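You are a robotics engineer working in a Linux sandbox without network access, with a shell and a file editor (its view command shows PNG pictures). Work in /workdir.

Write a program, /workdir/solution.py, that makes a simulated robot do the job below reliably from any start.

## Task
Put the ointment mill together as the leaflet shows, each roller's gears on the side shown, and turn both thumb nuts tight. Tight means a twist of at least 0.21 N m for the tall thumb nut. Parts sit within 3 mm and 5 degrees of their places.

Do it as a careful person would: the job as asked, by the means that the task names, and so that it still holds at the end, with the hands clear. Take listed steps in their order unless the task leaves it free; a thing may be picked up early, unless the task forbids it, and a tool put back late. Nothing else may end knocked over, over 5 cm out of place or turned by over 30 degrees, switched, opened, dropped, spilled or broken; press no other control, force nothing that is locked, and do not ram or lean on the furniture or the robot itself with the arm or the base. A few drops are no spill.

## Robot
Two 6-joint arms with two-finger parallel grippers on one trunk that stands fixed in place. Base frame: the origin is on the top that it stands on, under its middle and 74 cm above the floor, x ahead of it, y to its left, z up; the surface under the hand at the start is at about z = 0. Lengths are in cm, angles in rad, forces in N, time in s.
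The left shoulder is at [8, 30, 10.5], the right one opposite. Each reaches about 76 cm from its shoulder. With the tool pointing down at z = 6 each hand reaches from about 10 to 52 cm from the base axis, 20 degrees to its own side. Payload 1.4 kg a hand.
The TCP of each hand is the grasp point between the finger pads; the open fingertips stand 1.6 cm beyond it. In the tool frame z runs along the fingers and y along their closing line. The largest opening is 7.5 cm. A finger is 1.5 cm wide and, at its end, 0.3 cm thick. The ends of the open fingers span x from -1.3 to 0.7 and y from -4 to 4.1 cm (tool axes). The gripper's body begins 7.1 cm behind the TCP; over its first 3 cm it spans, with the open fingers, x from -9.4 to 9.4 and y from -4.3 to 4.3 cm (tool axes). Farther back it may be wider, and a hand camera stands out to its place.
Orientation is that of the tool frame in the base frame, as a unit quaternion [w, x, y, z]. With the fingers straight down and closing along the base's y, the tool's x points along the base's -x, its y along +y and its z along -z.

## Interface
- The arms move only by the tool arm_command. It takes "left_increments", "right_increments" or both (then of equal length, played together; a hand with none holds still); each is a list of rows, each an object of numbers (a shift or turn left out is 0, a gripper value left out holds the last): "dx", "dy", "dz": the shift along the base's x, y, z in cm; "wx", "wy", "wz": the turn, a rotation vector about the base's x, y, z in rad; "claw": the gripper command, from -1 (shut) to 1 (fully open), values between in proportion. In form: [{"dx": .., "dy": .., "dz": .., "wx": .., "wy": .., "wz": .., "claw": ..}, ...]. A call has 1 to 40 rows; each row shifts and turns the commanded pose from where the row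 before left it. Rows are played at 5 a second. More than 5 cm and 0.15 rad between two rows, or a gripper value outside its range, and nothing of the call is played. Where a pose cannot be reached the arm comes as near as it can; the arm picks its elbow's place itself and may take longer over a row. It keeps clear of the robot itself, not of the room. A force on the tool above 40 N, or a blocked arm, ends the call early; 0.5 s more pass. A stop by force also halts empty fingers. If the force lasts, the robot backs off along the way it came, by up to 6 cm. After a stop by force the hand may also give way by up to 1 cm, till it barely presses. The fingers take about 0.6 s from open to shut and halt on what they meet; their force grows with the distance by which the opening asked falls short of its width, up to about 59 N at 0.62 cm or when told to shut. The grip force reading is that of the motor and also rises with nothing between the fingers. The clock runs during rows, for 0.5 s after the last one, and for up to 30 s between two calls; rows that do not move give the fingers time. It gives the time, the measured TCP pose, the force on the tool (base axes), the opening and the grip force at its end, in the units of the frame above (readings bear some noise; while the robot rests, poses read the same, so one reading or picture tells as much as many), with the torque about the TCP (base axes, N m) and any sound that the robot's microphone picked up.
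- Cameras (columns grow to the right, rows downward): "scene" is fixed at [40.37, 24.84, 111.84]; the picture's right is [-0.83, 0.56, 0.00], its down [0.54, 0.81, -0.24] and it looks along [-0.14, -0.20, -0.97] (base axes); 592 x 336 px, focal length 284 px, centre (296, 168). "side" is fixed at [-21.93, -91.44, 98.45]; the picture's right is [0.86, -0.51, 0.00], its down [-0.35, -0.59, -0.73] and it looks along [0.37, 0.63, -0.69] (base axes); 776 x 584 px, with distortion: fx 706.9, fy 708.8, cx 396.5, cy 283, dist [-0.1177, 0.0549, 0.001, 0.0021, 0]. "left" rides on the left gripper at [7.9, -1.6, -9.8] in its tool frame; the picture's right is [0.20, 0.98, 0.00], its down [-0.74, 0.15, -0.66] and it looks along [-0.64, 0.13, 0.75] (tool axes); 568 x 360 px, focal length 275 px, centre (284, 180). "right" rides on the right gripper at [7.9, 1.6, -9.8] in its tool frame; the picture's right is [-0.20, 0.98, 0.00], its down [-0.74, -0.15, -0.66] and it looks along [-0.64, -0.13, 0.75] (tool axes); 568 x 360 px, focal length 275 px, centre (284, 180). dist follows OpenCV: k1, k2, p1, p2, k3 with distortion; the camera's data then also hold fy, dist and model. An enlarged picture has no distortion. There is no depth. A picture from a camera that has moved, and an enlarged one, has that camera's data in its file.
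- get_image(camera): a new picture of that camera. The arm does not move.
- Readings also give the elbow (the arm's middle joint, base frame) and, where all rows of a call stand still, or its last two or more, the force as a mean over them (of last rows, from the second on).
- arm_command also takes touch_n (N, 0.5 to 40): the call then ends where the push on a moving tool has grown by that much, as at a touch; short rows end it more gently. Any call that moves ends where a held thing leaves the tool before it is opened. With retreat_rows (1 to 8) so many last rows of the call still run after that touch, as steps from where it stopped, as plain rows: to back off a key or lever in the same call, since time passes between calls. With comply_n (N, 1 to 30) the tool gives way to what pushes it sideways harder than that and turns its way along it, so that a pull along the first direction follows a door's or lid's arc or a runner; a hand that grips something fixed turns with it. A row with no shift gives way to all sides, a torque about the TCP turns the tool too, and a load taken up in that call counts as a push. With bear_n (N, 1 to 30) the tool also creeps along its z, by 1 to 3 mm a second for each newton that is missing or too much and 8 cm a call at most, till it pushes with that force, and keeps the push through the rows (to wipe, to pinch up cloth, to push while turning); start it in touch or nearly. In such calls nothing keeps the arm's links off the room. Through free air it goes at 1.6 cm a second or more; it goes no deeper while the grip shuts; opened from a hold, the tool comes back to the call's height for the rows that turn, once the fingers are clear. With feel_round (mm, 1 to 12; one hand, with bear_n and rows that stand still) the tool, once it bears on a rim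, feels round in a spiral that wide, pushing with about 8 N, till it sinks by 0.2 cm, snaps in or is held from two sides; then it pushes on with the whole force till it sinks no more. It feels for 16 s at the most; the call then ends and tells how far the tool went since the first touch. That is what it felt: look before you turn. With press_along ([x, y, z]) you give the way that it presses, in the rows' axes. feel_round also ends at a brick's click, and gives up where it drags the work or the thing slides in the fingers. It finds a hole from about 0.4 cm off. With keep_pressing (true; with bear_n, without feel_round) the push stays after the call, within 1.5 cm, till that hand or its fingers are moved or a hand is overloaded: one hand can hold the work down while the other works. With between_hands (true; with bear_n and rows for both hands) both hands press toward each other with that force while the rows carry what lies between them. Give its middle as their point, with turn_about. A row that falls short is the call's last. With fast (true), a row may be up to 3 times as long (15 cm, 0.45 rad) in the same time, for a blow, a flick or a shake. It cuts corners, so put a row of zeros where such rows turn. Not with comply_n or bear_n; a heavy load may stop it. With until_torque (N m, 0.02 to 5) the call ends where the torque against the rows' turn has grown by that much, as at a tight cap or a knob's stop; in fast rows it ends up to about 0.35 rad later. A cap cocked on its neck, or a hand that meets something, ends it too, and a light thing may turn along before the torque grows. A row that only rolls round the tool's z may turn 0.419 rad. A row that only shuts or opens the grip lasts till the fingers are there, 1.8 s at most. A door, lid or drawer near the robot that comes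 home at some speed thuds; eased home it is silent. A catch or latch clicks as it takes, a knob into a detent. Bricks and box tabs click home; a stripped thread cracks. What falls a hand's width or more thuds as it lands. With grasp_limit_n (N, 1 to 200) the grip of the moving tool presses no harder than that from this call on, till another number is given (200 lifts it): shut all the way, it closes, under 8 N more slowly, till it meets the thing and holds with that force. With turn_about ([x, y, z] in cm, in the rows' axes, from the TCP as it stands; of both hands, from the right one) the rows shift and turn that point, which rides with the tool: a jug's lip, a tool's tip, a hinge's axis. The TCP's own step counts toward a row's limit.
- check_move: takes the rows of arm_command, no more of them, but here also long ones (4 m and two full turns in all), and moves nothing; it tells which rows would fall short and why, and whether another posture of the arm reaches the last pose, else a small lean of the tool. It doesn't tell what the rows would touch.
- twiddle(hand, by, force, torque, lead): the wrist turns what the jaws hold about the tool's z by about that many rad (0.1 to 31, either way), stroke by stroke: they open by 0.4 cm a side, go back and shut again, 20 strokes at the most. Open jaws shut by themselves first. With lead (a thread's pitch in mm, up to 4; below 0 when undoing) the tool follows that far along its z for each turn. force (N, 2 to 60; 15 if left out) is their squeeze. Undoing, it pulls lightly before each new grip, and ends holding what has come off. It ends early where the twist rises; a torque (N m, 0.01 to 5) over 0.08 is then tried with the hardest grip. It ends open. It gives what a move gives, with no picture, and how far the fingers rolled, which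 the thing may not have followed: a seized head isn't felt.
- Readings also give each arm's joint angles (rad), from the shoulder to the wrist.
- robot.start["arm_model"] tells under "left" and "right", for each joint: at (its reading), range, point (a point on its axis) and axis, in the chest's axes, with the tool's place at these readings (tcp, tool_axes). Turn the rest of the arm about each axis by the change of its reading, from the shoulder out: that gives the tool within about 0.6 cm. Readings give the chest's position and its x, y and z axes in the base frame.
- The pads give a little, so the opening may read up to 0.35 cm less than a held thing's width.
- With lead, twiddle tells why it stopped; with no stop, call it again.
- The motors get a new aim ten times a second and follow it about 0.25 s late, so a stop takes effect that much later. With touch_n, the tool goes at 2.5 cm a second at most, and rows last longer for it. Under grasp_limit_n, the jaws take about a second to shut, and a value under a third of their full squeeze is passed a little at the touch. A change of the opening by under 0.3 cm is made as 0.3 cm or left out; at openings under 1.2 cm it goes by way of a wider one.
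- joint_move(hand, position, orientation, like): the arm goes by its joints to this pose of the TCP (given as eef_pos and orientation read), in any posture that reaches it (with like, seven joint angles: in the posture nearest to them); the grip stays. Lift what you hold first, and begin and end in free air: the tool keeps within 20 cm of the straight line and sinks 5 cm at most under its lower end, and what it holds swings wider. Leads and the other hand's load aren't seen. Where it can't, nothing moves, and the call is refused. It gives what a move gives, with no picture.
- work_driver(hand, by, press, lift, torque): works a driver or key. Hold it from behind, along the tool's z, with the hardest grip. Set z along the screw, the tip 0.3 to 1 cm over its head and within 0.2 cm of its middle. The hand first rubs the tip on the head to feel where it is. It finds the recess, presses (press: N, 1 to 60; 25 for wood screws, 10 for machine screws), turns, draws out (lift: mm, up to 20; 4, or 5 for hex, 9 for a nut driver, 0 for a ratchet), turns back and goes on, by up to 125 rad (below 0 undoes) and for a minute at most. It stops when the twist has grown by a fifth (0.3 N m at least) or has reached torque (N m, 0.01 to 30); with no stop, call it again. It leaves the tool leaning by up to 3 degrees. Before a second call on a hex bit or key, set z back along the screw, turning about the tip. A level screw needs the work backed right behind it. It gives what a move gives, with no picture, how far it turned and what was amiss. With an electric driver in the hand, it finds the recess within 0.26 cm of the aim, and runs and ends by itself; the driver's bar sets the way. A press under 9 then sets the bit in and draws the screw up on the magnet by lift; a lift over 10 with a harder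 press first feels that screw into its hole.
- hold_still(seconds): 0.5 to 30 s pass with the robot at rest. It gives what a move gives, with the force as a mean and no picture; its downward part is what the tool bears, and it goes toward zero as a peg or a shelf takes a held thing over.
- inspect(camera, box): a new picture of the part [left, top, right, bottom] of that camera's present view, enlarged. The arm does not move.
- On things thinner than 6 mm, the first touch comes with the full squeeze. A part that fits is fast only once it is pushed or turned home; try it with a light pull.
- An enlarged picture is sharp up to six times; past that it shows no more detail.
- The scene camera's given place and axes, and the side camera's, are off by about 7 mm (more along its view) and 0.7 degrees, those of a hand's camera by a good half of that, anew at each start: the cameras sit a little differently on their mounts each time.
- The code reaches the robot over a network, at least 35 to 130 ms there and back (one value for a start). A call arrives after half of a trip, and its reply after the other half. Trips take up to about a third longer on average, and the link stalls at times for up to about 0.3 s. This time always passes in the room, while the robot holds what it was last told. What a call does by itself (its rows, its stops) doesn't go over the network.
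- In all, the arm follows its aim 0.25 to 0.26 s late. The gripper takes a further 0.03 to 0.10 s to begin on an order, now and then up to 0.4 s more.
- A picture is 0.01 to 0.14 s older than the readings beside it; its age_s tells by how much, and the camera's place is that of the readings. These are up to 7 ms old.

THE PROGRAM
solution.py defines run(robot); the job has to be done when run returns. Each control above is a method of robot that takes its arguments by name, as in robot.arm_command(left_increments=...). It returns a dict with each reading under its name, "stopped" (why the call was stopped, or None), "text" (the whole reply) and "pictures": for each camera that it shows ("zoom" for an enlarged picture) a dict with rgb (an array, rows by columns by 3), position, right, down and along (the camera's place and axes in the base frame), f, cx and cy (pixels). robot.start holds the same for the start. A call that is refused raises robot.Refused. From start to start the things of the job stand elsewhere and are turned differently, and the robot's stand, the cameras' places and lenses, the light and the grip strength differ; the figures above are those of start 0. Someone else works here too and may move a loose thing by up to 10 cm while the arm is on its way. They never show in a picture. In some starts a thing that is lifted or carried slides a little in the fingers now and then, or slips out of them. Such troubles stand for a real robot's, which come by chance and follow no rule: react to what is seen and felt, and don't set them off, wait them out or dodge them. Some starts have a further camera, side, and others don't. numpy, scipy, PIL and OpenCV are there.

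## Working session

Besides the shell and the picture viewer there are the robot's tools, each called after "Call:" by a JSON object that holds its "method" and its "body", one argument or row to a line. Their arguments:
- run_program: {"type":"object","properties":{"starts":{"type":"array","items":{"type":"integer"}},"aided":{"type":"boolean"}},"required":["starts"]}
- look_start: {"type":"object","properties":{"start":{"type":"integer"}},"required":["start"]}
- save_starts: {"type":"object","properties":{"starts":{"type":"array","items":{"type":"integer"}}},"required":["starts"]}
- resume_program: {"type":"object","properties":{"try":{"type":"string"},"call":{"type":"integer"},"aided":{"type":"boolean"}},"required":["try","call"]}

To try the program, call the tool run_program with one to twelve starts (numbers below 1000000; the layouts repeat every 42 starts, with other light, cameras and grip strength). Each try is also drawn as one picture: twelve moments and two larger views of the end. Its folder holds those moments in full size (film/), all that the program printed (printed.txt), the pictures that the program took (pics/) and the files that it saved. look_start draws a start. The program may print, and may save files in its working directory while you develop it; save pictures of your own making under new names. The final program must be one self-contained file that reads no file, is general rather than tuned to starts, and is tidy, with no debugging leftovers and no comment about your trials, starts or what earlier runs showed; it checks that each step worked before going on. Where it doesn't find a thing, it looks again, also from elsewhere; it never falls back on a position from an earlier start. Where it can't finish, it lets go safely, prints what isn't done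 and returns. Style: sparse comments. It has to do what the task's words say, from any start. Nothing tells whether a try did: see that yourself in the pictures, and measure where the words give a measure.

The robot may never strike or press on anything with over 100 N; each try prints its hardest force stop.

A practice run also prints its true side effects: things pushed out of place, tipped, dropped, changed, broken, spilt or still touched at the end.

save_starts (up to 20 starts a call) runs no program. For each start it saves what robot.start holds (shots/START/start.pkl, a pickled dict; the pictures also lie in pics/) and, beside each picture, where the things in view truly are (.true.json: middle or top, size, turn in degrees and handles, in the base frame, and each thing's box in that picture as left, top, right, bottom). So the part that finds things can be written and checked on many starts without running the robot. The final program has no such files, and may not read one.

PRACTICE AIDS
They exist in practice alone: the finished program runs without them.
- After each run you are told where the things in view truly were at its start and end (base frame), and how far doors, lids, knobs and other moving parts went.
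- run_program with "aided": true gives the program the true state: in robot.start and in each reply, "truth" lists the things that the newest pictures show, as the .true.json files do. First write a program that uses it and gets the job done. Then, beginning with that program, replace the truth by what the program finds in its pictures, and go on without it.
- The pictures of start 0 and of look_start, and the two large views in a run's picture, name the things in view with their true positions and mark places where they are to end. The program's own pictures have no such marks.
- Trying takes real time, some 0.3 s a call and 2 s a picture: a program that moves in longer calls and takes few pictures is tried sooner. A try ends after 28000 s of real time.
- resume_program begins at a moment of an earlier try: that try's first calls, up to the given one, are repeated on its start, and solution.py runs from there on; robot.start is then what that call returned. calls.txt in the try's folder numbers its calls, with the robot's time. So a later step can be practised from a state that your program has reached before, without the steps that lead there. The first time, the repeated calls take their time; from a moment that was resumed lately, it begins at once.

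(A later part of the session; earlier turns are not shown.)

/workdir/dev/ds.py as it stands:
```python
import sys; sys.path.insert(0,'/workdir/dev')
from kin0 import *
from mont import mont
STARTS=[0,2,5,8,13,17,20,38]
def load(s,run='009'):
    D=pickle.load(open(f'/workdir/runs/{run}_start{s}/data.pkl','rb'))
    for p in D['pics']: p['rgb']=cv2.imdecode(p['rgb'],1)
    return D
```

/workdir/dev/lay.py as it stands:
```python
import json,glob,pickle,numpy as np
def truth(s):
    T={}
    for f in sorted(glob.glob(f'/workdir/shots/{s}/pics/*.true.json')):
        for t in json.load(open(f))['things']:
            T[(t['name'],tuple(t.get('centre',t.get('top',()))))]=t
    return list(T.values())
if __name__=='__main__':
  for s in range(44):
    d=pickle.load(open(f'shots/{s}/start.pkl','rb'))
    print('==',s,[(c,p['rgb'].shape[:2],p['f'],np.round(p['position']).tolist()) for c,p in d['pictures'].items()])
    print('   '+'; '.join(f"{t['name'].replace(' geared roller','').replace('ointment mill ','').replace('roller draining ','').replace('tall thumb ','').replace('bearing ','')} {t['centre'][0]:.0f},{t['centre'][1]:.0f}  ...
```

```bash
cd /workdir && cat src/g_job.py dev/harness.py dev/x2.py mk.sh lg
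```

```text
# ---------------------------------------------------------------- the job

class Seat:
    """A part's place on the frame. It is brought to `approach` and lined up over each gate, the heights at which
    it meets the frame, till its key points are within the tolerance."""

    def __init__(self, kind, T, approach, gates, keys, tolerance):
        self.kind, self.T, self.approach, self.gates = kind, T, np.array(approach), gates
        self.keys, self.tolerance = np.array(keys), tolerance


SEATS = [Seat(PAN, shift(2.38, 0, FLOOR), (0, 0, 12.4), (8.5, 1.15), [(-6, 0, 0), (6, 0, 0)], 0.13),
         *(Seat(kind, shift(x, 0, AXLE) @ rz(-PI / 2), (0, 0, 8.3), (3.5,), [(-6.2, 0, 0), (6.2, 0, 0)], 0.13)
           for kind, x in zip(ROLLERS, SLOTS)),
         *(Seat(BAR, shift(SLOTS[1], STUD_Y * s, WALL_TOP - 2.4), (0, 0, 6), (2.8,), [(2.1, 0, 2.4), (-1, 0, 2.4)], 0.09)
           for s in BOTH),
         Seat(HOPPER, shift(STUD_X, 0, 10.7), (0, 0, 4.5), (1.6,), [(0, STUD_Y * s, 2) for s in BOTH], 0.1),
         *(Seat(NUT, shift(STUD_X, STUD_Y * s, 13.1), (0, 0, 3.5), (1.2,), [(0, 0, 0)], 0.08) for s in BOTH),
         Seat(CHUTE, shift(-6.95, 0, FLOOR), (-1, 0, 4), (1.5,), [(-0.4, 6.4 * s, 0) for s in BOTH], 0.11)]
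LIFT = np.array([0, 0, 4.5])


def withdrawn(tool, distance=5.0):
    """The tool drawn back and up, in the plane of the fingers."""
    way = unit((tool[..., 2, :3] - EZ) * (1, 0, 1))
    return tool @ shift(*np.moveaxis(way * distance, -1, 0))


class Job(Bench):

    # ------------------------------------------------------------ choosing hands and grips

    def strain(self, arm, tools, straight, reserve):
        """How awkward these tool poses are, with a straight lift from them; endless where out of reach."""
        q = arm.ik(np.array([tools, shift(z=straight) @ tools]))
        left = arm.reserve(q).min(0)
        cost = 0.15 / (0.1 + abs(left)) + 0.3 * q[0, ..., 4] ** 2 + 2 * (1 + tools[..., 2, 2])
        return np.where(left > reserve, cost, np.inf)

    def grips(self, arm, thing, T, straight=1.0, reserve=0.03, cants=(0,)):
        """For each grip of the thing at T: its least cost over the thing's symmetries and the fingers' cants,
        and the poses of the thing and of the tool that have it."""
        kind = thing.kind
        poses, cants = np.tile(T @ kind.turns, (len(cants), 1, 1)), np.repeat(cants, len(kind.turns))[:, None]
        tools = poses[:, None] @ kind.grips @ about((0, 0, 1), rx(cants))
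        costs = self.strain(arm, tools, straight, reserve) + 6 * abs(cants) + 0.1 * norm(kind.grips[:, :2, 3], axis=1)
        costs[apply(tools @ inv(kind.grips), kind.model.corners)[..., 2].min(-1) < -0.9] = np.inf
        for i, column in enumerate(costs.T):
            for fit in np.array_split(np.argsort(column)[:np.isfinite(column).sum()], [1, 6]):
                if len(fit) and np.argmin(column) in fit:
                    way = [tools[fit, i], withdrawn(tools[fit, i], 2), withdrawn(tools[fit, i]), shift(*LIFT / 2) @ tools[fit, i]]
                    q = arm.reach(np.array(way))
                    room = self.clearance(arm, q.reshape(-1, 6), kind.width + kind.slack, thing).reshape(4, -1).min(0)
                    column[fit] += np.where((room > 0) & (arm.reserve(q).min(0) > -0.01), 0.3 / (0.3 + abs(room)) - 1, np.inf)
        best = costs.argmin(0)
        return costs.min(0) + 1, poses[best], tools[best, range(len(best))]

    def spots(self, thing):
        """Poses on bare table at which the thing could be set down."""
        P = np.c_[rng.uniform((11, -55), (55, 55), (2500, 2)), np.zeros(2500)]
        size = norm((thing.model.hi - thing.model.lo)[:2]) / 2
        edge = cv2.distanceTransform(np.uint8(self.plan.table & self.plan.seen), cv2.DIST_L2, 3) * Plan.CELL
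        P = P[self.plan.at(edge, self.plan.project(P)) > size]
        for model, T in [(t.model, t.T) for t in self.standing(thing)] + [(FIXTURES, np.eye(4))]:
            P = P[model.distance(apply(inv(T), P + 0.5 * EZ), 20) > size + 2.5]
        return shift(*P[:500].T) @ rz(rng.uniform(-PI, PI, len(P[:500])))

    def next_move(self, thing, seat):
        """The arm, its grip and the place to bring the thing to: its seat, or a spot to take it up from anew."""
        def both(*where, **options):
            return map(np.array, zip(*(self.grips(arm, thing, *where, **options) for arm in self.arms)))

        take, sources, tools = both(thing.T, cants=(0,) if thing.kind in (*ROLLERS, NUT) else (0, 0.2, -0.2, 0.38, -0.38))
        give, goals, _ = both(self.frame.T @ seat.T, seat.gates[0] + 0.8, 0.05)
        costs, final = take + give, np.isfinite(take + give).any()
        if not final and np.isfinite(take).any():
            spots = self.spots(thing)
            there = np.stack([self.strain(arm, spots[:, None] @ thing.kind.grips, 1, 0.14) for arm in self.arms], 1)
            far = 0.01 * (norm(spots[:, :2, 3] - thing.T[:2, 3], axis=1) + 2 * norm(spots[:, :2, 3] - self.frame.T[:2, 3], axis=1))
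            for n, s in enumerate(np.argsort((take + there).min((1, 2)) + (there + give).min((1, 2)).clip(0, 50) + far)[:30]):
                here, poses, _ = both(spots[s], 1, 0.12)
                via = take + here + min((here + give).min(), 50) + far[s]
                if via.min() < costs.min():
                    costs, goals = via, poses
                if costs.min() < 50 and n > 2:
                    break
        if not np.isfinite(costs).any():
            raise Trouble(f"no hand can bring the {thing.kind.name} from where it lies")
        best = np.unravel_index(costs.argmin(), costs.shape)
        thing.T = sources[best]
        return self.arms[best[0]], inv(thing.T) @ tools[best], goals[best], final

    # ------------------------------------------------------------ taking and setting down

    def widest(self, arm, thing, grip):
        """How far the fingers have room to open round the thing."""
        q = arm.reach(np.array([withdrawn(thing.T @ grip, distance) for distance in (0, 2, 5)]))
        openings = np.linspace(min(thing.kind.width + 3.6, FULL_OPENING), thing.kind.width + thing.kind.slack, 3)
        return next((opening for opening in openings if self.clearance(arm, q, opening, thing).min() > 0.2), openings[-1])

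    def pick(self, arm, thing, grip):
        kind = thing.kind
        self.travel(arm, arm.reach(withdrawn(thing.T @ grip)))
        arm.claw(self.widest(arm, thing, grip))
        if not self.locate(arm, thing):
            return False
        arm.line(withdrawn(thing.T @ grip, 3))
        self.locate(arm, thing, 1)
        arm.line(withdrawn(thing.T @ grip, 0.15))
        self.locate(arm, thing, 0.6)
        arm.trim(thing.T @ grip, [(0, 0, TIP)], (0.18, 0.18, 0.13))
        arm.claw(0)
        if not arm.holds(kind):
            arm.claw(kind.width + kind.slack)
            arm.line(withdrawn(arm.tool))
            raise Trouble(f"the fingers missed the {kind.name}")
        square = min(kind.grips, key=lambda option: norm(option - grip))
        arm.load, arm.hold = thing, inv(square @ nudge(gap(thing.T @ square, arm.tool) * (1, 0, 1, 0, 1, 0)))
        arm.line(shift(*LIFT) @ arm.tool)
        if not self.inspect_load(arm, self.look(arm)):
            raise Trouble(f"the {kind.name} sits wrongly in the fingers")
        return True

    def let_go(self, arm):
        thing = arm.load
        thing.T, arm.load = arm.tool @ arm.hold, None
        arm.claw(thing.kind.width + thing.kind.slack)
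        arm.line(withdrawn(arm.tool))

    def put_down(self, arm, T):
        thing = arm.load
        self.travel(arm, arm.reach(shift(*LIFT) @ T @ inv(arm.hold)))
        self.inspect_load(arm, self.look(arm))
        arm.line(shift(z=-0.3) @ T @ inv(arm.hold), 0.6)
        self.let_go(arm)
        thing.T = T
        self.locate(arm, thing, 1.5)

    def sight(self, arm):
        view = self.look(arm)
        self.anchor(arm, view)
        self.inspect_load(arm, view)

    def line_up(self, arm, seat, T):
        """Brings the load just over the pose T, so that the shoulder alone lowers it there."""
        for _ in range(6):
            goal, keys = T @ inv(arm.hold), apply(arm.hold, seat.keys)
            hover = shift(z=0.6) @ goal
            if norm(apply(arm.tool, keys) - apply(hover, keys), axis=1).max() > 0.9:
                arm.line(shift(z=0.2) @ hover)
            elif not arm.trim(hover, keys, (0.4, 0.4, 0.3)) + arm.trim(goal, keys, (seat.tolerance,) * 2 + (0.2,), coast=True):
                return
            self.sight(arm)

    def height(self, arm, seat, T):
        return (apply(arm.tool @ arm.hold, seat.keys) - apply(T, seat.keys))[:, 2].max()

    def enter(self, arm, seat, T, gate):
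        """Gets the load past the gate, lifting it and aiming a little to the side each time that it catches."""
        for attempt in range(10):
            aside = 0.06 * np.sqrt(max(attempt - 1, 0)) * np.array([np.cos(2.4 * attempt), np.sin(2.4 * attempt)])
            self.line_up(arm, seat, shift(*aside, gate) @ T)
            for _ in range(2):
                arm.dip(self.height(arm, seat, T) - gate + 0.8)
                self.sight(arm)
                if self.height(arm, seat, T) < gate - 0.45:
                    return
            if seat.kind is NUT:
                return
            arm.dip(-0.6)
            self.sight(arm)
        raise Trouble(f"the {seat.kind.name} does not go in")

    def fit_in(self, arm, seat, T):
        thing = arm.load
        self.travel(arm, arm.reach(shift(*seat.approach) @ T @ inv(arm.hold)))
        self.sight(arm)
        for gate in seat.gates:
            self.enter(arm, seat, T, gate)
        if seat.kind is NUT:
            return
        for push in (0.0, 0.5, 1.0):
            if self.height(arm, seat, T) > 0.25:
                arm.line(shift(z=-push) @ T @ inv(arm.hold), 0.5)
                self.sight(arm)
        self.let_go(arm)
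        self.check(arm, thing)
        thing.T, thing.fitted = T, True

    def check(self, arm, thing):
        view = self.look(arm)
        self.anchor(arm, view)
        thing.T = view.best_fit(thing.model, thing.T, [0.4] * 3 + [0.05] * 3, self.covers(arm, thing), [thing.T]).T

    def bring(self, seat):
        while True:
            thing = next(t for t in self.things if t.kind is seat.kind and not t.fitted)
            arm, grip, T, final = self.next_move(thing, seat)
            if self.pick(arm, thing, grip):
                if final:
                    return self.fit_in(arm, seat, T)
                self.put_down(arm, T)
# ================================================================ dev harness
import pickle as _pk, time as _tm, os as _os, glob as _gl, json as _js, traceback as _tb
np.set_printoptions(precision=2,suppress=True,linewidth=200)
_L=open('log.txt','w'); _S=dict(clock=0,calls=0,n=0,truth={},wr=[],bench=None)
CFG=globals().get('CFG',{})
def log(*a): _L.write(f"{_S['clock']:.0f}#{_S['calls']} "+' '.join(' '.join(map(str,a)).split()).replace('[ ','[')+'\n'); _L.flush()
_print=print
def print(*a): log('PRINT',*a); _print(*a)
class _Proxy:
    def __init__(s,r): s._r=r; s.start=r.start; s.Refused=r.Refused
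    def __getattr__(s,k):
        f=getattr(s._r,k)
        def g(**kw):
            r=f(**kw); _S['calls']+=1; _S['clock']=r.get('clock',_S['clock']); _S['reply']=r
            if r.get('truth'): _S['truth']=r['truth']
            if r.get('stopped'): log('STOPPED',r['stopped'])
            for key in r:
                if key not in('stopped','text','taken','truth','pictures','clock') and not key.startswith(('left_','right_','chest')) and 'joints allow' not in key and 'times;' not in key: log('KEY',key,r[key])
            return r
        return g
def _wrap(cls,name):
    def deco(f):
        old=getattr(cls,name,None)
        if old: setattr(cls,name,lambda s,*a,**k:f(old,s,*a,**k))
    return deco
def _name(model): return next((k.name for k in (FRAME,RACK,LEAFLET,*LOOSE) if k.model is model),'?')
def _dots(im,view,model,T,covers,k=1,good=(0,255,0)):
    P,uv,n=view.edges(model,T,covers)
    if len(P)<1: return 0
    o,w=view.steps(uv,n,3); ok=((abs(o)<1.2)&(w>.3)).any(1)
    for q,g in zip(uv,ok): cv2.circle(im,tuple(int(v) for v in (q*k-.5)*16),12,good if g else (0,0,255),-1,cv2.LINE_AA,4)
    return len(P)
def _fit(old,s,model,prior,spread,covers=(),*a,**k):
    _S['depth']=_S.get('depth',0)+1
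    try: T,share,_=found=old(s,model,prior,spread,covers,*a,**k)
    finally: _S['depth']-=1
    if type(s) is View and not _S['depth']:
        if not hasattr(s,'im'): _S['n']+=1; s.no=_S['n']; s.fits=[]; s.im=((cv2.resize(s.rgb[...,::-1],None,fx=1.5,fy=1.5,interpolation=cv2.INTER_CUBIC)/255)**.7*255).astype(np.uint8)
        n=_dots(s.im,s,model,T,covers,1.5,(0,255,0) if model is FRAME.model else (255,255,0)); cv2.imwrite(f'v{s.no:03d}.jpg',s.im[::-1,::-1])
        m=shift(*apply(prior,model.middle)); d=gap(m,T@inv(prior)@m); kind=next((k for k in LOOSE if k.model is model),None)
        log(f'  fit v{s.no} {_name(model)} q{share*100:.0f} n{n}',f'p{s.painted(kind,T,covers)*100:.0f}' if kind else '',d[:3],np.round(d[3:]*1e3).astype(int))
        if hasattr(s,'info'):
            C=inv(s.camera); s.fits.append(dict(name=_name(model),prior=C@prior,T=C@T,share=share,covers=[(_name(m),C@X,g) for m,X,g in covers]))
            _pk.dump(dict(s.info,fits=s.fits,png=cv2.imencode('.png',s.rgb)[1],camera=s.camera,colour=s.table_colour),open(f'v{s.no:03d}.pkl','wb'))
    return found
_wrap(View,'fit')(_fit); _wrap(View,'best_fit')(_fit)
@_wrap(Bench,'look')
def _f(old,s,arm,*a,**k):
    v=old(s,arm,*a,**k); v.info=dict(side=arm.side,opening=arm.opening,mount=arm.mount,read=arm.read,truth=_S['truth'],frame=s.frame.T,load=arm.load and arm.load.kind.name); return v
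@_wrap(Arm,'trim')
def _f(old,s,goal,points,*a,**k):
    e=lambda:(apply(s.tool,points)-apply(goal,points)).mean(0); e0=e(); n=old(s,goal,points,*a,**k); log('  trim',k,e0,'->',e(),n); return n
@_wrap(Arm,'follow')
def _f(old,s,path,*a,**k):
    old(s,path,*a,**k); log('  follow',s.name[0],len(path),s.tool[:3,3].round(1),'err',(s.tool-s.fk(path[-1]))[:3,3],np.round((s.q-path[-1])*1e3).astype(int),'w',s.opening)
@_wrap(Arm,'play')
def _f(old,s,aims,*a,**k):
    import sys; b=s.read; a0=s.aim; who=sys._getframe(2).f_code.co_name; loc=sys._getframe(2).f_locals
    try: return old(s,aims,*a,**k)
    finally: _S['wr'].append(dict(t=_S['clock'],arm=s.name,who=who,before=b,aim0=a0,aims=np.array(aims)[-12:],after=s.read,sag=s.sag(s.q),F=s.force,M=s.moment,load=s.load and s.load.kind.name,w=s.load and s.load.kind.weight,hold=s.hold,step=loc.get('step')))
def _yaw(T): return np.degrees(np.arctan2(T[1,0],T[0,0]))
def _cmp(b):
    out=[]
    for t in b.things:
        key={'red roller':'red g','yellow roller':'yellow','green roller':'green'}.get(t.kind.name,t.kind.name)
        tr=[u for u in b.robot.start.get('truth',[]) if key in u['name']]; c=apply(t.T,t.model.middle)
        if tr: u=min(tr,key=lambda u:norm(c-u['centre'])); out.append(f"{key}{(c-u['centre'])[:2].round(1)}{(_yaw(t.T)-u['yaw']+45)%90-45:.0f}")
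        else: out.append(f'{key}@{c[:2].round(1)}{_yaw(t.T):.0f}')
    return ' '.join(out)
@_wrap(Bench,'identify')
def _f(old,s,plan,*a,**k):
    t0=_tm.process_time(); r=old(s,plan,*a,**k); im=plan.rgb[...,::-1].copy(); _S['n']+=1
    _pk.dump((plan.eye,cv2.imencode('.png',plan.rgb)[1],np.packbits(plan.seen),plan.table_colour),open(f"plan{_S['n']:03d}.pkl",'wb'))
    for t in s.things: _dots(im,plan,t.model,t.T,())
    cv2.imwrite(f"v{_S['n']:03d}.jpg",im); log('identify v%d'%_S['n'],f'{_tm.process_time()-t0:.0f}s missing',[k.name for k in r],_cmp(s)); return r
@_wrap(Bench,'route')
def _f(old,s,*a,**k):
    t0=_tm.process_time()
    try: return old(s,*a,**k)
    finally:
        if _tm.process_time()-t0>1: log('  route time',round(_tm.process_time()-t0,1))
@_wrap(Bench,'calibrate')
def _f(old,s):
    m=[a.mount for a in s.arms]; old(s)
    for a,x in zip(s.arms,m): log('calib',np.round(a.offset*1e3),gap(x,a.mount)*[1,1,1,1e3,1e3,1e3])
    log(_cmp(s))
def _key(kind): return {'red roller':'red g','yellow roller':'yellow','green roller':'green'}.get(kind.name,kind.name)
def _true(b,kind,T):
    """truth of the thing (relative to the frame) and the error of T against it"""
    tr=[u for u in _S['truth'] if _key(kind) in u['name']]; fr=[u for u in [*_S['truth'],*b.robot.start.get('truth',[])] if 'frame' in u['name']]
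    if not tr or not fr: return ''
    c=apply(T,kind.model.middle)-b.frame.T[:3,3]; o=np.array(fr[0]['centre'])*(1,1,0); u=min(tr,key=lambda u:norm(c+o-u['centre']))
    return f"TRUE {(u['centre']-o).round(1)} yaw {u['yaw']:.0f} tilt {u.get('tilt')} mine-true {(c+o-u['centre']).round(1)} myaw {_yaw(T):.0f} frame {fr[0]['centre'][:2]} {fr[0]['yaw']:.0f}"
@_wrap(Job,'next_move')
def _f(old,s,thing,*a,**k):
    r=old(s,thing,*a,**k); log('MOVE',thing.kind.name,r[0].name,'grip',r[1][:3,3].round(1),r[1][:3,2],'from',thing.T[:3,3].round(1),'to',r[2][:3,3].round(1),r[3]); return r
@_wrap(Job,'grips')
def _f(old,s,arm,thing,*a,**k):
    r=old(s,arm,thing,*a,**k)
    if len(a)<3 or a[2]<.1: log('  grips',arm.name,np.flatnonzero(np.isfinite(r[0]))[:12])
    return r
@_wrap(Bench,'inspect_load')
def _f(old,s,arm,*a,**k):
    r=old(s,arm,*a,**k); log('  load',(inv(s.frame.T)@arm.tool@arm.hold)[:3,3],_true(s,arm.load.kind,arm.tool@arm.hold),'F',arm.force.round(0)); return r
@_wrap(Job,'check')
def _f(old,s,arm,thing,*a,**k):
    try: return old(s,arm,thing,*a,**k)
    finally: log('CHECK',thing.kind.name,(inv(s.frame.T)@thing.T)[:3,3],_true(s,thing.kind,thing.T))
@_wrap(Arm,'claw')
def _f(old,s,*a,**k):
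    T=s.tool; old(s,*a,**k); log('  claw',a,s.opening,(s.tool-T)[:3,3])
@_wrap(Arm,'dip')
def _f(old,s,d,*a,**k):
    T=s.tool; old(s,d,*a,**k); log('  dip',round(d,2),(s.tool-T)[:3,3])
class _P(_pk.Pickler):
    def persistent_id(s,o):
        for k,v in _NAMED.items():
            if o is v: return k
        if isinstance(o,type) and globals().get(o.__name__) is o: return 'cls:'+o.__name__
class _U(_pk.Unpickler):
    def persistent_load(s,k): return globals()[k[4:]] if k.startswith('cls:') else _NAMED[k]
_NAMED={k:v for k,v in globals().items() if isinstance(v,Kind)}
_NAMED.update({k+'.m':v.model for k,v in list(_NAMED.items())})
def checkpoint(b,tag):
    keep={k:vars(b.plan).pop(k) for k in('colours','image','table') if k in vars(b.plan)}
    _P(open(f"ck_{_S['clock']}.pkl",'wb')).dump((b,b.robot.start,_S['calls'],_S['n'],_S['reply'].get('left_eef_pos'),_S['reply'].get('right_eef_pos'))); vars(b.plan).update(keep)
    log('CHECKPOINT',tag,f'cpu {_tm.process_time():.0f}')
_run=globals().get('run')
def run(robot):
    r=_NAMED['robot']=_Proxy(robot); b=None
    if robot.start.get('clock',1)>0:
        c=robot.start['clock']
        for f in sorted(_gl.glob('/workdir/runs/*/ck_*.pkl'),key=lambda f:abs(float(f.split('ck_')[1][:-4])-c)):
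            b,r.start,_S['calls'],_S['n'],pl,pr=_U(open(f,'rb')).load()
            if norm(np.r_[pl,pr]-np.r_[robot.start['left_eef_pos'],robot.start['right_eef_pos']])<.5: break
        log('resumed',f,c); _S['clock']=c; _S['reply']=robot.start
    try: main(r,b)
    except BaseException: log('EXC',[f'{f.name}:{f.lineno}' for f in _tb.extract_tb(__import__('sys').exc_info()[2]) if f.name not in('_f','<lambda>')],_tb.format_exc().splitlines()[-1]); _print(_tb.format_exc()[-100:])
    finally:
        _pk.dump(_S['wr'],open('wr.pkl','wb')); log('END cpu',round(_tm.process_time()),'rss',__import__('resource').getrusage(0).ru_maxrss//1000)
def main(robot,b):
    if b is None:
        b=Job(robot); b.done=0
        for arm in b.arms: arm.jump(np.r_[arm.q[0],STANCES[0][1:]])
        b.survey(); b.calibrate()
    for seat in SEATS[b.done:8]:
        b.arms[0].rest(); checkpoint(b,b.done)
        try: b.bring(seat)
        except Trouble as e:
            log('TROUBLE',e)
            if 'not where' not in str(e): raise
            b.survey(); b.bring(seat)
        b.done+=1
    b.arms[0].rest(); checkpoint(b,b.done)
#!/bin/bash
cd /workdir; cat src/*.py dev/harness.py dev/$1.py > solution.py; python3 -m py_compile solution.py
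#!/bin/bash
# lg RUN START [from-regex] [grep -v regex]
sed -n "/${3:-CHECKPOINT 0}/,\$p" /workdir/runs/$(printf %03d $1)_start$2*/log.txt | grep -Ev "${4:-ZZZ}" | sed 's/ frame \[[^]]*\] -90//; s/ myaw / y/' | cut -c1-${W:-140}
```

```bash
cd /workdir && cat src/d_view.py; cat dev/lib.py dev/ed.py; ls runs | tail -8
```

```text
# ---------------------------------------------------------------- pictures

Match = collections.namedtuple("Match", "T share count")


def camera_pose(picture):
    U, _, V = np.linalg.svd(np.array([picture[axis] for axis in ("right", "down", "along")]).T)
    return pose(U @ V, picture["position"])


def grown(mask, pixels):
    kernel = cv2.getStructuringElement(cv2.MORPH_ELLIPSE, (2 * pixels + 1,) * 2)
    return cv2.dilate(mask.astype(np.uint8), kernel) > 0


class View:
    """A picture with its pinhole camera. `covers` are the (model, pose, growth) of all that may stand in the way."""

    def __init__(self, rgb, camera, f, centre):
        self.rgb, self.camera, self.f, self.centre = np.ascontiguousarray(rgb), camera, f, np.array(centre)
        self.size = np.array(rgb.shape[1::-1])
        self.seen = np.ones(rgb.shape[:2], bool)
        self.table_colour = None

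    @property
    def eye(self):
        return self.camera[:3, 3]

    def project(self, P):
        P = apply(inv(self.camera), P)
        return np.clip(P[..., :2] / np.maximum(P[..., 2:], 0.01) * self.f + self.centre, -2e4, 2e4)

    def ground(self, uv, z=0.0):
        """Where the rays of these pixels reach the height z."""
        ray = np.insert((uv - self.centre) / self.f, 2, 1, axis=-1) @ self.camera[:3, :3].T
        return self.eye + ray * (z - self.eye[2]) / np.minimum(ray[..., 2:], -0.05)

    def at(self, image, uv):
        u, v = np.moveaxis(np.clip(uv, 0, self.size - 1).astype(int), -1, 0)
        return image[v, u]

    def shows(self, P, covers=()):
        uv = self.project(P)
        shown = ((uv > 3) & (uv < self.size - 3)).all(1) & self.at(self.seen, uv)
        for model, T, growth in covers:
            back = inv(T)
            shown[shown] = ~model.hides(apply(back, self.eye), apply(back, P[shown]), growth)
        return shown

    def silhouette(self, model, T, corner=(0, 0), size=None, scale=1.0):
        image = np.zeros((self.size if size is None else size)[::-1], np.uint8)
        for solid in model.solids:
            uv = (self.project(apply(T, solid.corners)) - corner) * scale - 0.5
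            cv2.fillConvexPoly(image, cv2.convexHull(np.int32(uv * 8)), 1, shift=3)
        return image > 0

    def colours(self):
        """Masks of the colours, told by how they differ from the table's."""
        smooth = cv2.GaussianBlur(self.rgb.astype(np.float32), (0, 0), 1.2)
        r, g, b = np.moveaxis(np.log((smooth + 6) / np.float32(self.table_colour + 6)), -1, 0)
        u, v, dark = r - g, b - g, r + g + b < -1.8
        bare = (np.hypot(u, v) < 0.075) & ~dark
        neutral = (np.hypot(u - 0.13, v - 0.09) < 0.12) & ~bare
        return dict(bare=bare, pale=neutral, black=neutral & dark, blue=(v - u > 0.13) & (v > 0.12),
                    yellow=(v < -0.25) & (u > 0.12), red=(u > 0.55) & (v > -0.25), green=u < -0.2)

    def image(self):
        """The picture in units of its own grain."""
        image = cv2.GaussianBlur(np.sqrt(self.rgb + np.float32(10)), (0, 0), 0.7)
        steps = norm(image[::4, 2::4] - image[::4, :-2:4], axis=2)[self.seen[::4, 2::4]]
        return image / max(float(np.percentile(steps, 40)), 0.06)

    def edges(self, model, T, covers=(), every=1):
        """The model's visible edge points, their pixels and their normals in the picture."""
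        P, t = model.outline(apply(inv(T), self.eye), every)
        shown = self.shows(apply(T, P), covers)
        P, ahead = apply(T, P[shown]), apply(T, (P + 0.01 * t)[shown])
        uv = self.project(P)
        return P, uv, unit(self.project(ahead) - uv)[:, ::-1] * (1, -1)

    def steps(self, uv, normals, reach):
        """Offsets and weights of the steps in colour along the normals."""
        s = np.arange(-reach - 2, reach + 3)
        lines = uv[:, None] + s[:, None] * normals[:, None] - 0.5
        profile = sum(cv2.remap(self.image, np.float32(lines + k * normals[:, None, ::-1] * (1, -1)), None, cv2.INTER_LINEAR,
                                borderMode=cv2.BORDER_REPLICATE) for k in (-2, 0, 2)) / 3
        rise = norm(profile[:, 2:] - profile[:, :-2], axis=2)
        a, b, c = rise[:, :-2], rise[:, 1:-1], rise[:, 2:]
        offsets = s[2:-2] + np.clip(0.5 * (a - c) / np.minimum(a - 2 * b + c, -1e-6), -0.5, 0.5)
        return offsets, ((b >= a) & (b > c)) * np.clip(1 - 1.3 / np.maximum(b, 1), 0, 1)

    def fit(self, model, prior, spread, covers=(), start=None, pivot=None, reaches=(10, 7, 4, 3, 3)):
        """Lays the model's edges on the picture's. The prior is off by about `spread`, in the pivot's axes.

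        Gives the pose, the share of the visible edge points that were found, and their count."""
        pivot = shift(*apply(prior, model.middle)) if pivot is None else pivot
        T, share = prior if start is None else start, 0.0
        stiffness = np.diag(np.array(spread) ** -2.0)
        for reach in reaches:
            P, uv, normals = self.edges(model, T, covers)
            if len(P) < 12:
                return Match(T, 0.0, len(P))
            offsets, strengths = self.steps(uv, normals, reach)
            moved = T @ inv(prior) @ pivot
            C = apply(inv(self.camera), P)
            slope = np.c_[normals, -(normals * C[:, :2]).sum(1) / C[:, 2]] * self.f / C[:, 2:] @ (inv(self.camera) @ moved)[:3, :3]
            J, d, pull = np.c_[slope, np.cross(apply(inv(moved), P), slope)], np.zeros(6), stiffness @ gap(moved, pivot)
            for width in reach * np.array([0.5, 0.4, 0.3, 0.3]):
                near = strengths * np.exp(-0.5 * ((offsets - (J @ d)[:, None]) / width) ** 2)
                best = near.argmax(1)[:, None]
                weights = near.max(1) / (2 * width) ** 2 * min(1, 200 / len(P))
                d = np.linalg.solve(J.T * weights @ J + stiffness,
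                                    J.T * weights @ np.take_along_axis(offsets, best, 1)[:, 0] + pull)
            T = moved @ nudge(d) @ inv(moved) @ T
            share = (np.exp(-0.5 * (offsets - (J @ d)[:, None]) ** 2) * np.minimum(strengths / 0.6, 1)).max(1).sum() / (len(P) + 4)
        return Match(T, share, len(P))

    def best_fit(self, model, prior, spread, covers, starts, pivot=None):
        """The best fit from these starts, and from others strewn round the best so far."""
        pivot = shift(*apply(prior, model.middle)) if pivot is None else pivot

        def merit(found):
            return found.share - 0.01 * ((gap(pivot, found.T @ inv(prior) @ pivot) / spread) ** 2).sum()

        best = max((self.fit(model, prior, spread, covers, start, pivot) for start in starts), key=merit)
        for d in rng.normal(0, np.minimum(np.multiply(spread, 0.6), [0.3] * 3 + [0.04] * 3), (5, 6)):
            start = pivot @ nudge(d) @ inv(pivot) @ best.T
            best = max(best, self.fit(model, prior, spread, covers, start, pivot, (7, 5, 4, 3, 3)), key=merit)
        return best

    def search(self, model, poses, reach, covers=()):
        """These poses, best first, each shifted across the picture by up to the reach to where its edges suit."""
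        smooth = cv2.GaussianBlur(self.image, (0, 0), 2.2)
        gx, gy = cv2.Sobel(smooth, -1, 1, 0), cv2.Sobel(smooth, -1, 0, 1)
        xx, xy, yy = (gx * gx).sum(2), (gx * gy).sum(2), (gy * gy).sum(2)
        field = (xx - yy + 2j * xy) / (xx + yy + 30)
        found = [(-1.0, poses[0])]
        for T in poses:
            P, uv, normals = self.edges(model, T, covers, 1 + len(model.p) // 700)
            if len(P) >= 12:
                per_cm = self.f / apply(inv(self.camera), P)[:, 2].mean()
                span = np.arange(-round(reach * per_cm / 3), round(reach * per_cm / 3) + 1) * 3
                moves = np.stack(np.meshgrid(span, span), -1).reshape(-1, 2)
                scores = (self.at(field, uv + moves[:, None]) @ (normals @ (1, -1j)) ** 2).real / len(P)
                move = self.camera[:3, :2] @ moves[scores.argmax()] / per_cm
                found.append((scores.max(), shift(*move) @ T))
        return [T for _, T in sorted(found, key=lambda pair: -pair[0])][:len(poses)]

    def painted(self, kind, T, covers=()):
        """The share of the thing's visible painted side that has its colour."""
        P = apply(T, kind.painted.surface)
        uv = self.project(P[self.shows(P, [*covers, (kind.model, T, 0)])])
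        return (self.at(self.colours[kind.colour], uv).sum() + 3) / (len(uv) + 5)


class Plan(View):
    """Pictures from one place, laid out on the table's plane."""
    CELL = 0.13

    def __init__(self, eye):
        size = np.int32(np.array([156, 78]) / self.CELL)
        super().__init__(np.zeros((*size[::-1], 3), np.uint8), shift(*eye) @ rz(-PI / 2) @ rx(PI), eye[2] / self.CELL,
                         (np.array([78, 76]) - eye[1::-1]) / self.CELL)
        self.seen[:] = False

    def paste(self, view, wanted):
        corners = view.size * np.float32([(0.3, 0.3), (0.7, 0.3), (0.7, 0.7), (0.3, 0.7)])
        H = cv2.getPerspectiveTransform(np.float32(corners - 0.5), np.float32(self.project(view.ground(corners)) - 0.5))
        size = tuple(self.size.tolist())
        inside = wanted & (cv2.warpPerspective(np.uint8(view.seen) * 255, H, size) == 255)
        self.rgb[inside] = cv2.warpPerspective(view.rgb, H, size)[inside]
        self.seen |= inside
        for stale in ("colours", "image", "table"):
            vars(self).pop(stale, None)

    def table(self):
        """The table's top, with all that stands on it."""
        _, labels, stats, _ = cv2.connectedComponentsWithStats(np.uint8(~grown(~(self.colours["bare"] & self.seen), 3)))
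        large = np.r_[False, stats[1:, cv2.CC_STAT_AREA] > 3000]
        points = cv2.findNonZero(np.uint8(large[labels]))
        top = np.zeros(self.seen.shape, np.uint8)
        return top > 0 if points is None else cv2.fillConvexPoly(top, cv2.convexHull(points), 1) > 0

    def guesses(self, kind, taken, rests):
        """Poses, best first, at which the thing's silhouette suits a patch of its colour."""
        free = self.seen & ~taken
        patches = np.uint8(self.colours[kind.colour] & free & (self.table | (kind is LEAFLET)))
        _, labels, stats, centres = cv2.connectedComponentsWithStats(cv2.morphologyEx(patches, cv2.MORPH_OPEN, np.ones((3, 3))))
        layers = [(kind.painted, self.colours[kind.colour])] + [(kind.model, ~self.colours["bare"])] * (kind.painted is not kind.model)
        fields = [np.where(mask, np.float32(1), np.float32(-1)) * free for _, mask in layers]
        scale, found = min(1.0, 3.5 / kind.model.radius), []
        half = np.full(2, int(kind.model.radius * 1.5 / self.CELL * scale))
        for rest, label in itertools.product(rests, range(1, len(stats))):
            area, middle = stats[label, cv2.CC_STAT_AREA] * scale ** 2, apply(rest, kind.model.middle)
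            place = self.ground(centres[label], middle[2])
            poses = shift(*place) @ rz(np.arange(1 if kind is NUT and rest[2, 2] ** 2 > 0.9 else 48) * PI / 24) @ shift(*-middle) @ rest
            corner = centres[label] - half / scale
            if area < 0.25 * self.silhouette(kind.painted, poses[0], corner, 2 * half, scale).sum():
                continue
            M = np.c_[np.eye(2) * scale, 2 * half - centres[label] * scale]
            windows = [cv2.warpAffine(field, M, tuple((4 * half).tolist())) for field in fields]
            turned = []
            for T in poses:
                shapes = [np.float32(self.silhouette(model, T, corner, 2 * half, scale)) for model, _ in layers]
                suits = sum(cv2.matchTemplate(w, s, cv2.TM_CCORR) / (s.sum() + 1) for w, s in zip(windows, shapes)) / len(layers)
                _, score, _, spot = cv2.minMaxLoc(suits)
                there = self.ground(centres[label] + (spot - half) / scale, middle[2])
                turned.append((score - 0.5 * max(0, 1 - shapes[0].sum() / area), shift(*there - place) @ T))
            scores = np.array([score for score, _ in turned])
            peaks = np.flatnonzero(scores >= np.max([np.roll(scores, k) for k in range(-3, 4)], axis=0))
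            found += [turned[i] for i in sorted(peaks, key=lambda i: -scores[i])[:4]]
        return sorted(found, key=lambda guess: -guess[0])

    def find(self, kind, taken, covers, rests):
        """The pose of a thing of this kind that lies on the table, or None."""
        best = (0.5, None)
        for suits, guess in self.guesses(kind, taken, rests)[:8 + 4 * len(rests)]:
            T, share, _ = self.fit(kind.model, guess, (2, 2, 0.01, 0.002, 0.002, 0.2), covers)
            if share > 0.35 and (share + suits) / 2 > best[0]:
                best = ((share + suits) / 2, T)
        return best[1]


import sys,time,glob,pickle; sys.path.insert(0,'/workdir/dev')
from ds import load,STARTS,mont
from lay import truth
for f in sorted(glob.glob('/workdir/src/*.py')): exec(compile(open(f).read(),f,'exec'))
np.set_printoptions(precision=2,suppress=True,linewidth=180)
def dots(view,model,T,covers=(),k=1,im=None,good=(0,255,0)):
    if im is None: im=((cv2.resize(view.rgb[...,::-1],None,fx=k,fy=k,interpolation=cv2.INTER_CUBIC)/255)**.6*255).astype(np.uint8)
    P,uv,n=view.edges(model,T,covers)
    o,w=view.steps(uv,n,3); ok=((abs(o)<1.2)&(w>.3)).any(1)
    for q,g in zip(uv,ok): cv2.circle(im,tuple(int(v) for v in (q*k-.5)*16),14,good if g else (0,0,255),-1,cv2.LINE_AA,4)
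    return im
def toolpose(r,h):
    w,x,y,z=r[h+'_orientation']; return pose(Rotation.from_quat([x,y,z,w]).as_matrix(),r[h+'_eef_pos'])
def loadplan(f):
    eye,png,seen,col=pickle.load(open(f,'rb')); p=Plan(eye); p.rgb=cv2.imdecode(png,1); p.seen=np.unpackbits(seen)[:p.seen.size].reshape(p.seen.shape)>0; p.table_colour=col; return p
KINDS={k.name:k for k in (FRAME,RACK,LEAFLET,*LOOSE)}
def loadview(f):
    d=pickle.load(open(f,'rb')); v=View(cv2.imdecode(d['png'],1),d['camera'],275,(284,180)); v.table_colour=d['colour']; v.d=d; v.file=f
    for x in d['fits']:
        x['covers']=[(KINDS[n].model if n in KINDS else hand_model(d['side'],round(max(d['opening'],0)*5)/5)[1],v.camera@X,g) for n,X,g in x['covers']]
        x['T']=v.camera@x['T']; x['prior']=v.camera@x['prior']
    return v
def sub(f,a,b,n=1):
    p='/workdir/'+('' if '/' in f else 'src/')+f; s=open(p).read()
    assert s.count(a)>=1,('missing',f,a[:70]); assert n==0 or s.count(a)==n,('many',s.count(a),f,a[:70])
    open(p,'w').write(s.replace(a,b))
def span(f,a,z,b):
    p='/workdir/'+('' if '/' in f else 'src/')+f; s=open(p).read(); assert s.count(a)==1,(s.count(a),f,a); i=s.index(a); j=s.index(z,i+1) if z else len(s)
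    open(p,'w').write(s[:i]+b+s[j:])
018_start28
018_start3
018_start8
019_start0
019_start13
019_start28
019_start3
019_start8
```

View /workdir/start0/pics/000_side.png

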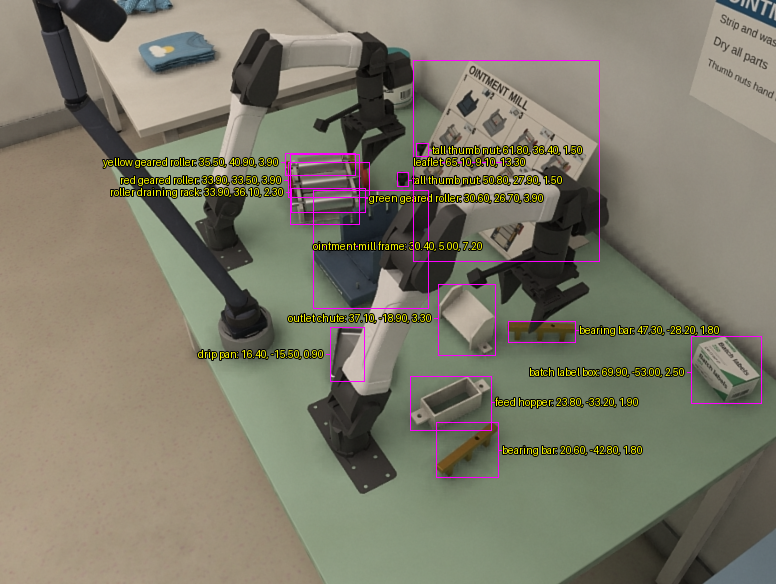

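```bash
cd /workdir && W=150 ./lg 19 3 "CHECKPOINT 0" "fit v" | head -90
```

```text
142#58 CHECKPOINT 0 cpu 15
142#58 grips left [1 2 3 4 17 18 19 20 33 34 35 36]
142#58 grips right [1 2 3 4 5 6 7 10 11 12 13 14]
142#58 grips left [26 59 76]
142#58 grips right [4 19 50]
142#58 MOVE drip pan right grip [-6. -1.6 2.1] [0. 0.34 -0.94] from [21.6 -22.6 -0. ] to [32.1 5. 3. ] True
147#59 follow r 10 [24.1 -16.8 7.2] err [-0.23 -0.01 0.09] [0 0 -4 13 9 2] w 7.49
149#60 claw (np.float64(3.93),) 3.88 [0.04 -0.01 -0. ]
152#63 follow r 3 [24.7 -17. 4.9] err [0.06 0.01 -0.04] [-3 3 -1 -2 3 -1] w 3.88
155#66 follow r 4 [25. -17.4 2.1] err [-0.05 0.05 0.01] [1 -4 2 -2 3 3] w 3.88
156#68 trim {} [-0.15 -0.05 0.12] -> [-0.15 -0.05 0.12] 0
158#69 claw (0,) 0.24 [0.01 -0.03 -0.02]
160#70 follow r 6 [24.8 -17.4 6.7] err [-0.14 0. 0.08] [5 -7 3 2 -1 -1] w 0.24
161#72 load [-7.88 -27.98 4.5 ] TRUE [-7.6 -27.7 5.4] yaw -47 tilt 1 mine-true [-0.4 -0.2 0. ] y-137 F [2. 2. 0.]
168#73 follow r 21 [26. 2.8 18. ] err [-0.15 -0.22 0.28] [-2 -8 -1 9 3 -5] w 0.24
169#75 load [2.2 -0.33 15.61] TRUE [2.1 -0.5 16.6] yaw 90 tilt 1 mine-true [0.1 0.2 -0.1] y-1 F [-1. -1. -2.]
172#76 follow r 5 [26.2 2.9 14.1] err [0.01 -0.01 -0.49] [0 13 1 1 -2 -3] w 0.24
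173#78 load [2.37 -0.01 11.61] TRUE [2.3 -0.2 12.6] yaw 90 tilt 1 mine-true [0.1 0.2 -0.1] y-1 F [2. 2. -2.]
176#80 trim {} [-0.01 -0.01 -0.49] -> [-0.1 0.1 -0.2] 2
177#81 trim {'coast': True} [-0.1 0.1 0.4] -> [0.05 -0.04 0.42] 1
178#83 load [2.46 -0.16 12.1 ] TRUE [2.4 -0.2 13. ] yaw 91 tilt 1 mine-true [0.1 0. 0. ] y-1 F [1. 0. -2.]
178#83 trim {} [0.09 -0.16 -0. ] -> [0.09 -0.16 -0. ] 0
185#88 trim {'coast': True} [0.09 -0.16 0.6 ] -> [-0.05 -0.02 0.67] 5
186#90 load [2.33 -0.41 11.99] TRUE [2.2 -0.1 13.1] yaw 91 tilt 2 mine-true [0.1 -0.2 -0.2] y-0 F [0. 0. 0.]
190#93 trim {} [-0.04 -0.41 -0.11] -> [0.24 0.2 0.01] 3
201#103 trim {'coast': True} [0.24 0.2 0.61] -> [-0.04 -0.01 0.48] 10
202#105 load [2.4 0.05 11.91] TRUE [2.3 0.2 13.1] yaw 92 tilt 2 mine-true [0.1 -0.1 -0.3] y-0 F [1. 1. -0.]
206#108 trim {} [0.02 0.05 -0.19] -> [-0. 0. 0.31] 3
215#115 trim {'coast': True} [-0. 0. 0.91] -> [0.01 -0.04 0.92] 7
216#117 load [2.31 0.63 12.44] TRUE [2.2 0.2 13.6] yaw 91 tilt 3 mine-true [0.1 0.4 -0.2] y0 F [-0. 0. -2.]
217#118 trim {} [-0.06 0.63 0.34] -> [-0.25 0.08 -0.01] 1
218#119 trim {'coast': True} [-0.25 0.08 0.59] -> [-0.04 -0.06 0.67] 1
220#121 load [2.3 -0.07 12.16] TRUE [2.2 -0.5 13.3] yaw 91 tilt 1 mine-true [0.1 0.4 -0.2] y1 F [1. 0. -1.]
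222#122 dip 1.49 [-0. 0.11 -0.99]
223#124 load [2.35 -0.18 11.2 ] TRUE [2.3 -0.4 12.3] yaw 91 tilt 2 mine-true [0.1 0.3 -0.2] y0 F [-3. -4. -3.]
225#125 dip 0.53 [0.03 -0.02 0. ]
226#127 load [2.4 -0.46 11.04] TRUE [2.3 -0.4 12.3] yaw 91 tilt 2 mine-true [0.1 0. -0.3] y-1 F [-1. -2. -2.]
229#128 dip -0.6 [-0.06 0.02 0.42]
230#130 load [2.4 -0.14 11.51] TRUE [2.3 -0.4 12.7] yaw 91 tilt 2 mine-true [0.1 0.3 -0.3] y-0 F [3. 3. 1.]
232#131 trim {} [0.02 -0.14 -0.59] -> [0.03 -0.1 0.2 ] 1
232#131 trim {'coast': True} [0.03 -0.1 0.8 ] -> [0.03 -0.1 0.8 ] 0
233#133 load [2.39 0.03 12.27] TRUE [2.3 -0.5 13.5] yaw 92 tilt 1 mine-true [0.1 0.5 -0.3] y0 F [0. -0. -2.]
233#133 trim {} [0.02 0.03 0.17] -> [0.02 0.03 0.17] 0
233#133 trim {'coast': True} [0.02 0.03 0.77] -> [0.02 0.03 0.77] 0
235#134 dip 1.6 [0.06 0.06 -0.93]
236#136 load [2.39 0.04 11.27] TRUE [2.3 -0.4 12.5] yaw 92 tilt 2 mine-true [0.1 0.4 -0.3] y1 F [0. -2. -1.]
238#137 dip 0.66 [0.01 0. -0. ]
240#139 load [2.37 0.01 11.29] TRUE [2.3 -0.4 12.5] yaw 92 tilt 2 mine-true [0.1 0.4 -0.3] y1 F [2. 0. 1.]
242#140 dip -0.6 [0. -0.01 0.26]
243#142 load [2.41 0.05 11.53] TRUE [2.3 -0.4 12.7] yaw 92 tilt 1 mine-true [0.1 0.4 -0.3] y0 F [3. 2. -2.]
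245#143 trim {} [0.03 0.11 -0.57] -> [-0.1 0.08 0.24] 1
245#143 trim {'coast': True} [-0.1 0.08 0.84] -> [-0.1 0.08 0.84] 0
246#145 load [2.21 0.01 12.4 ] TRUE [2.1 -0.4 13.6] yaw 91 tilt 1 mine-true [0.1 0.4 -0.3] y0 F [1. -1. -3.]
248#146 trim {} [-0.17 0.07 0.3 ] -> [-0.02 -0.03 0.2 ] 1
248#146 trim {'coast': True} [-0.02 -0.03 0.8 ] -> [-0.02 -0.03 0.8 ] 0
249#148 load [2.44 -0.14 12.28] TRUE [2.3 -0.6 13.5] yaw 91 tilt 0 mine-true [0.1 0.5 -0.3] y-0 F [-1. -2. -3.]
249#148 trim {} [0.06 -0.08 0.18] -> [0.06 -0.08 0.18] 0
249#148 trim {'coast': True} [0.06 -0.08 0.78] -> [0.06 -0.08 0.78] 0
251#149 dip 1.63 [0.06 0.06 -1.08]
252#151 load [2.45 -0.08 11.09] TRUE [2.4 -0.5 12.3] yaw 91 tilt 2 mine-true [0.1 0.4 -0.3] y0 F [-2. -3. -2.]
254#152 dip 0.43 [0.02 -0.01 0. ]
255#154 load [2.45 -0.07 11.09] TRUE [2.4 -0.5 12.3] yaw 91 tilt 2 mine-true [0.1 0.4 -0.3] y0 F [-3. -4. -3.]
258#155 dip -0.6 [0.05 -0.02 0.25]
259#157 load [2.48 -0.25 11.41] TRUE [2.4 -0.5 12.5] yaw 91 tilt 2 mine-true [0.1 0.3 -0.2] y-0 F [0. 1. -2.]
261#158 trim {} [0.05 -0.32 -0.69] -> [-0.08 0.09 -0.21] 1
261#158 trim {'coast': True} [-0.08 0.09 0.39] -> [-0.08 0.09 0.39] 0
262#160 load [2.34 0.1 11.87] TRUE [2.3 -0.2 13. ] yaw 91 tilt 1 mine-true [0.1 0.3 -0.2] y-0 F [1. 2. -1.]
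262#160 trim {} [-0.08 0.04 -0.23] -> [-0.08 0.04 -0.23] 0
262#160 trim {'coast': True} [-0.08 0.04 0.37] -> [-0.08 0.04 0.37] 0
264#161 dip 1.18 [-0.03 0.05 -0.74]
265#163 load [2.28 0.22 11. ] TRUE [2.3 -0.1 12.2] yaw 91 tilt 2 mine-true [0. 0.3 -0.3] y0 F [0. -1. -1.]
267#164 dip 0.46 [0. 0. 0.]
268#166 load [2.28 0.23 11. ] TRUE [2.3 -0.1 12.1] yaw 91 tilt 2 mine-true [0. 0.3 -0.2] y1 F [-0. -1. -1.]
271#167 dip -0.6 [-0.03 -0.01 0.45]
272#169 load [2.26 0.21 11.49] TRUE [2.3 -0.2 12.6] yaw 91 tilt 1 mine-true [-0. 0.4 -0.2] y1 F [1. 1. -2.]
274#170 trim {} [-0.01 0.23 -0.61] -> [-0.12 0.17 -0.13] 1
275#171 trim {'coast': True} [-0.12 0.17 0.47] -> [0.03 0.04 0.47] 1
276#173 load [2.28 -0.01 11.98] TRUE [2.3 -0.4 13.1] yaw 90 tilt 1 mine-true [-0. 0.4 -0.2] y-1 F [1. 1. -2.]
276#173 trim {} [0. 0.01 -0.12] -> [0. 0.01 -0.12] 0
276#173 trim {'coast': True} [0. 0.01 0.48] -> [0. 0.01 0.48] 0
278#174 dip 1.29 [0.04 0.01 -0.85]
279#176 load [2.28 0.05 11.1 ] TRUE [2.3 -0.3 12.2] yaw 90 tilt 2 mine-true [-0. 0.4 -0.2] y-0 F [-3. -5. -5.]
282#177 dip 0.44 [0.01 0. 0.01]
282#179 load [2.29 0.02 11.1 ] TRUE [2.3 -0.3 12.2] yaw 90 tilt 2 mine-true [0. 0.3 -0.2] y-0 F [-1. -2. -2.]
285#180 dip -0.6 [0.02 -0.04 0.23]
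286#182 load [2.31 0. 11.31] TRUE [2.3 -0.3 12.4] yaw 90 tilt 2 mine-true [0. 0.3 -0.2] y-0 F [1. 0. -3.]
288#183 trim {} [-0.17 0.07 -0.79] -> [-0.05 0.03 0.23] 1
288#183 trim {'coast': True} [-0.05 0.03 0.83] -> [-0.05 0.03 0.83] 0
289#185 load [2.48 -0.1 12.33] TRUE [2.5 -0.5 13.4] yaw 90 tilt 0 mine-true [-0. 0.4 -0.1] y-0 F [1. 1. -1.]
289#185 trim {} [0.01 -0.04 0.23] -> [0.01 -0.04 0.23] 0
```

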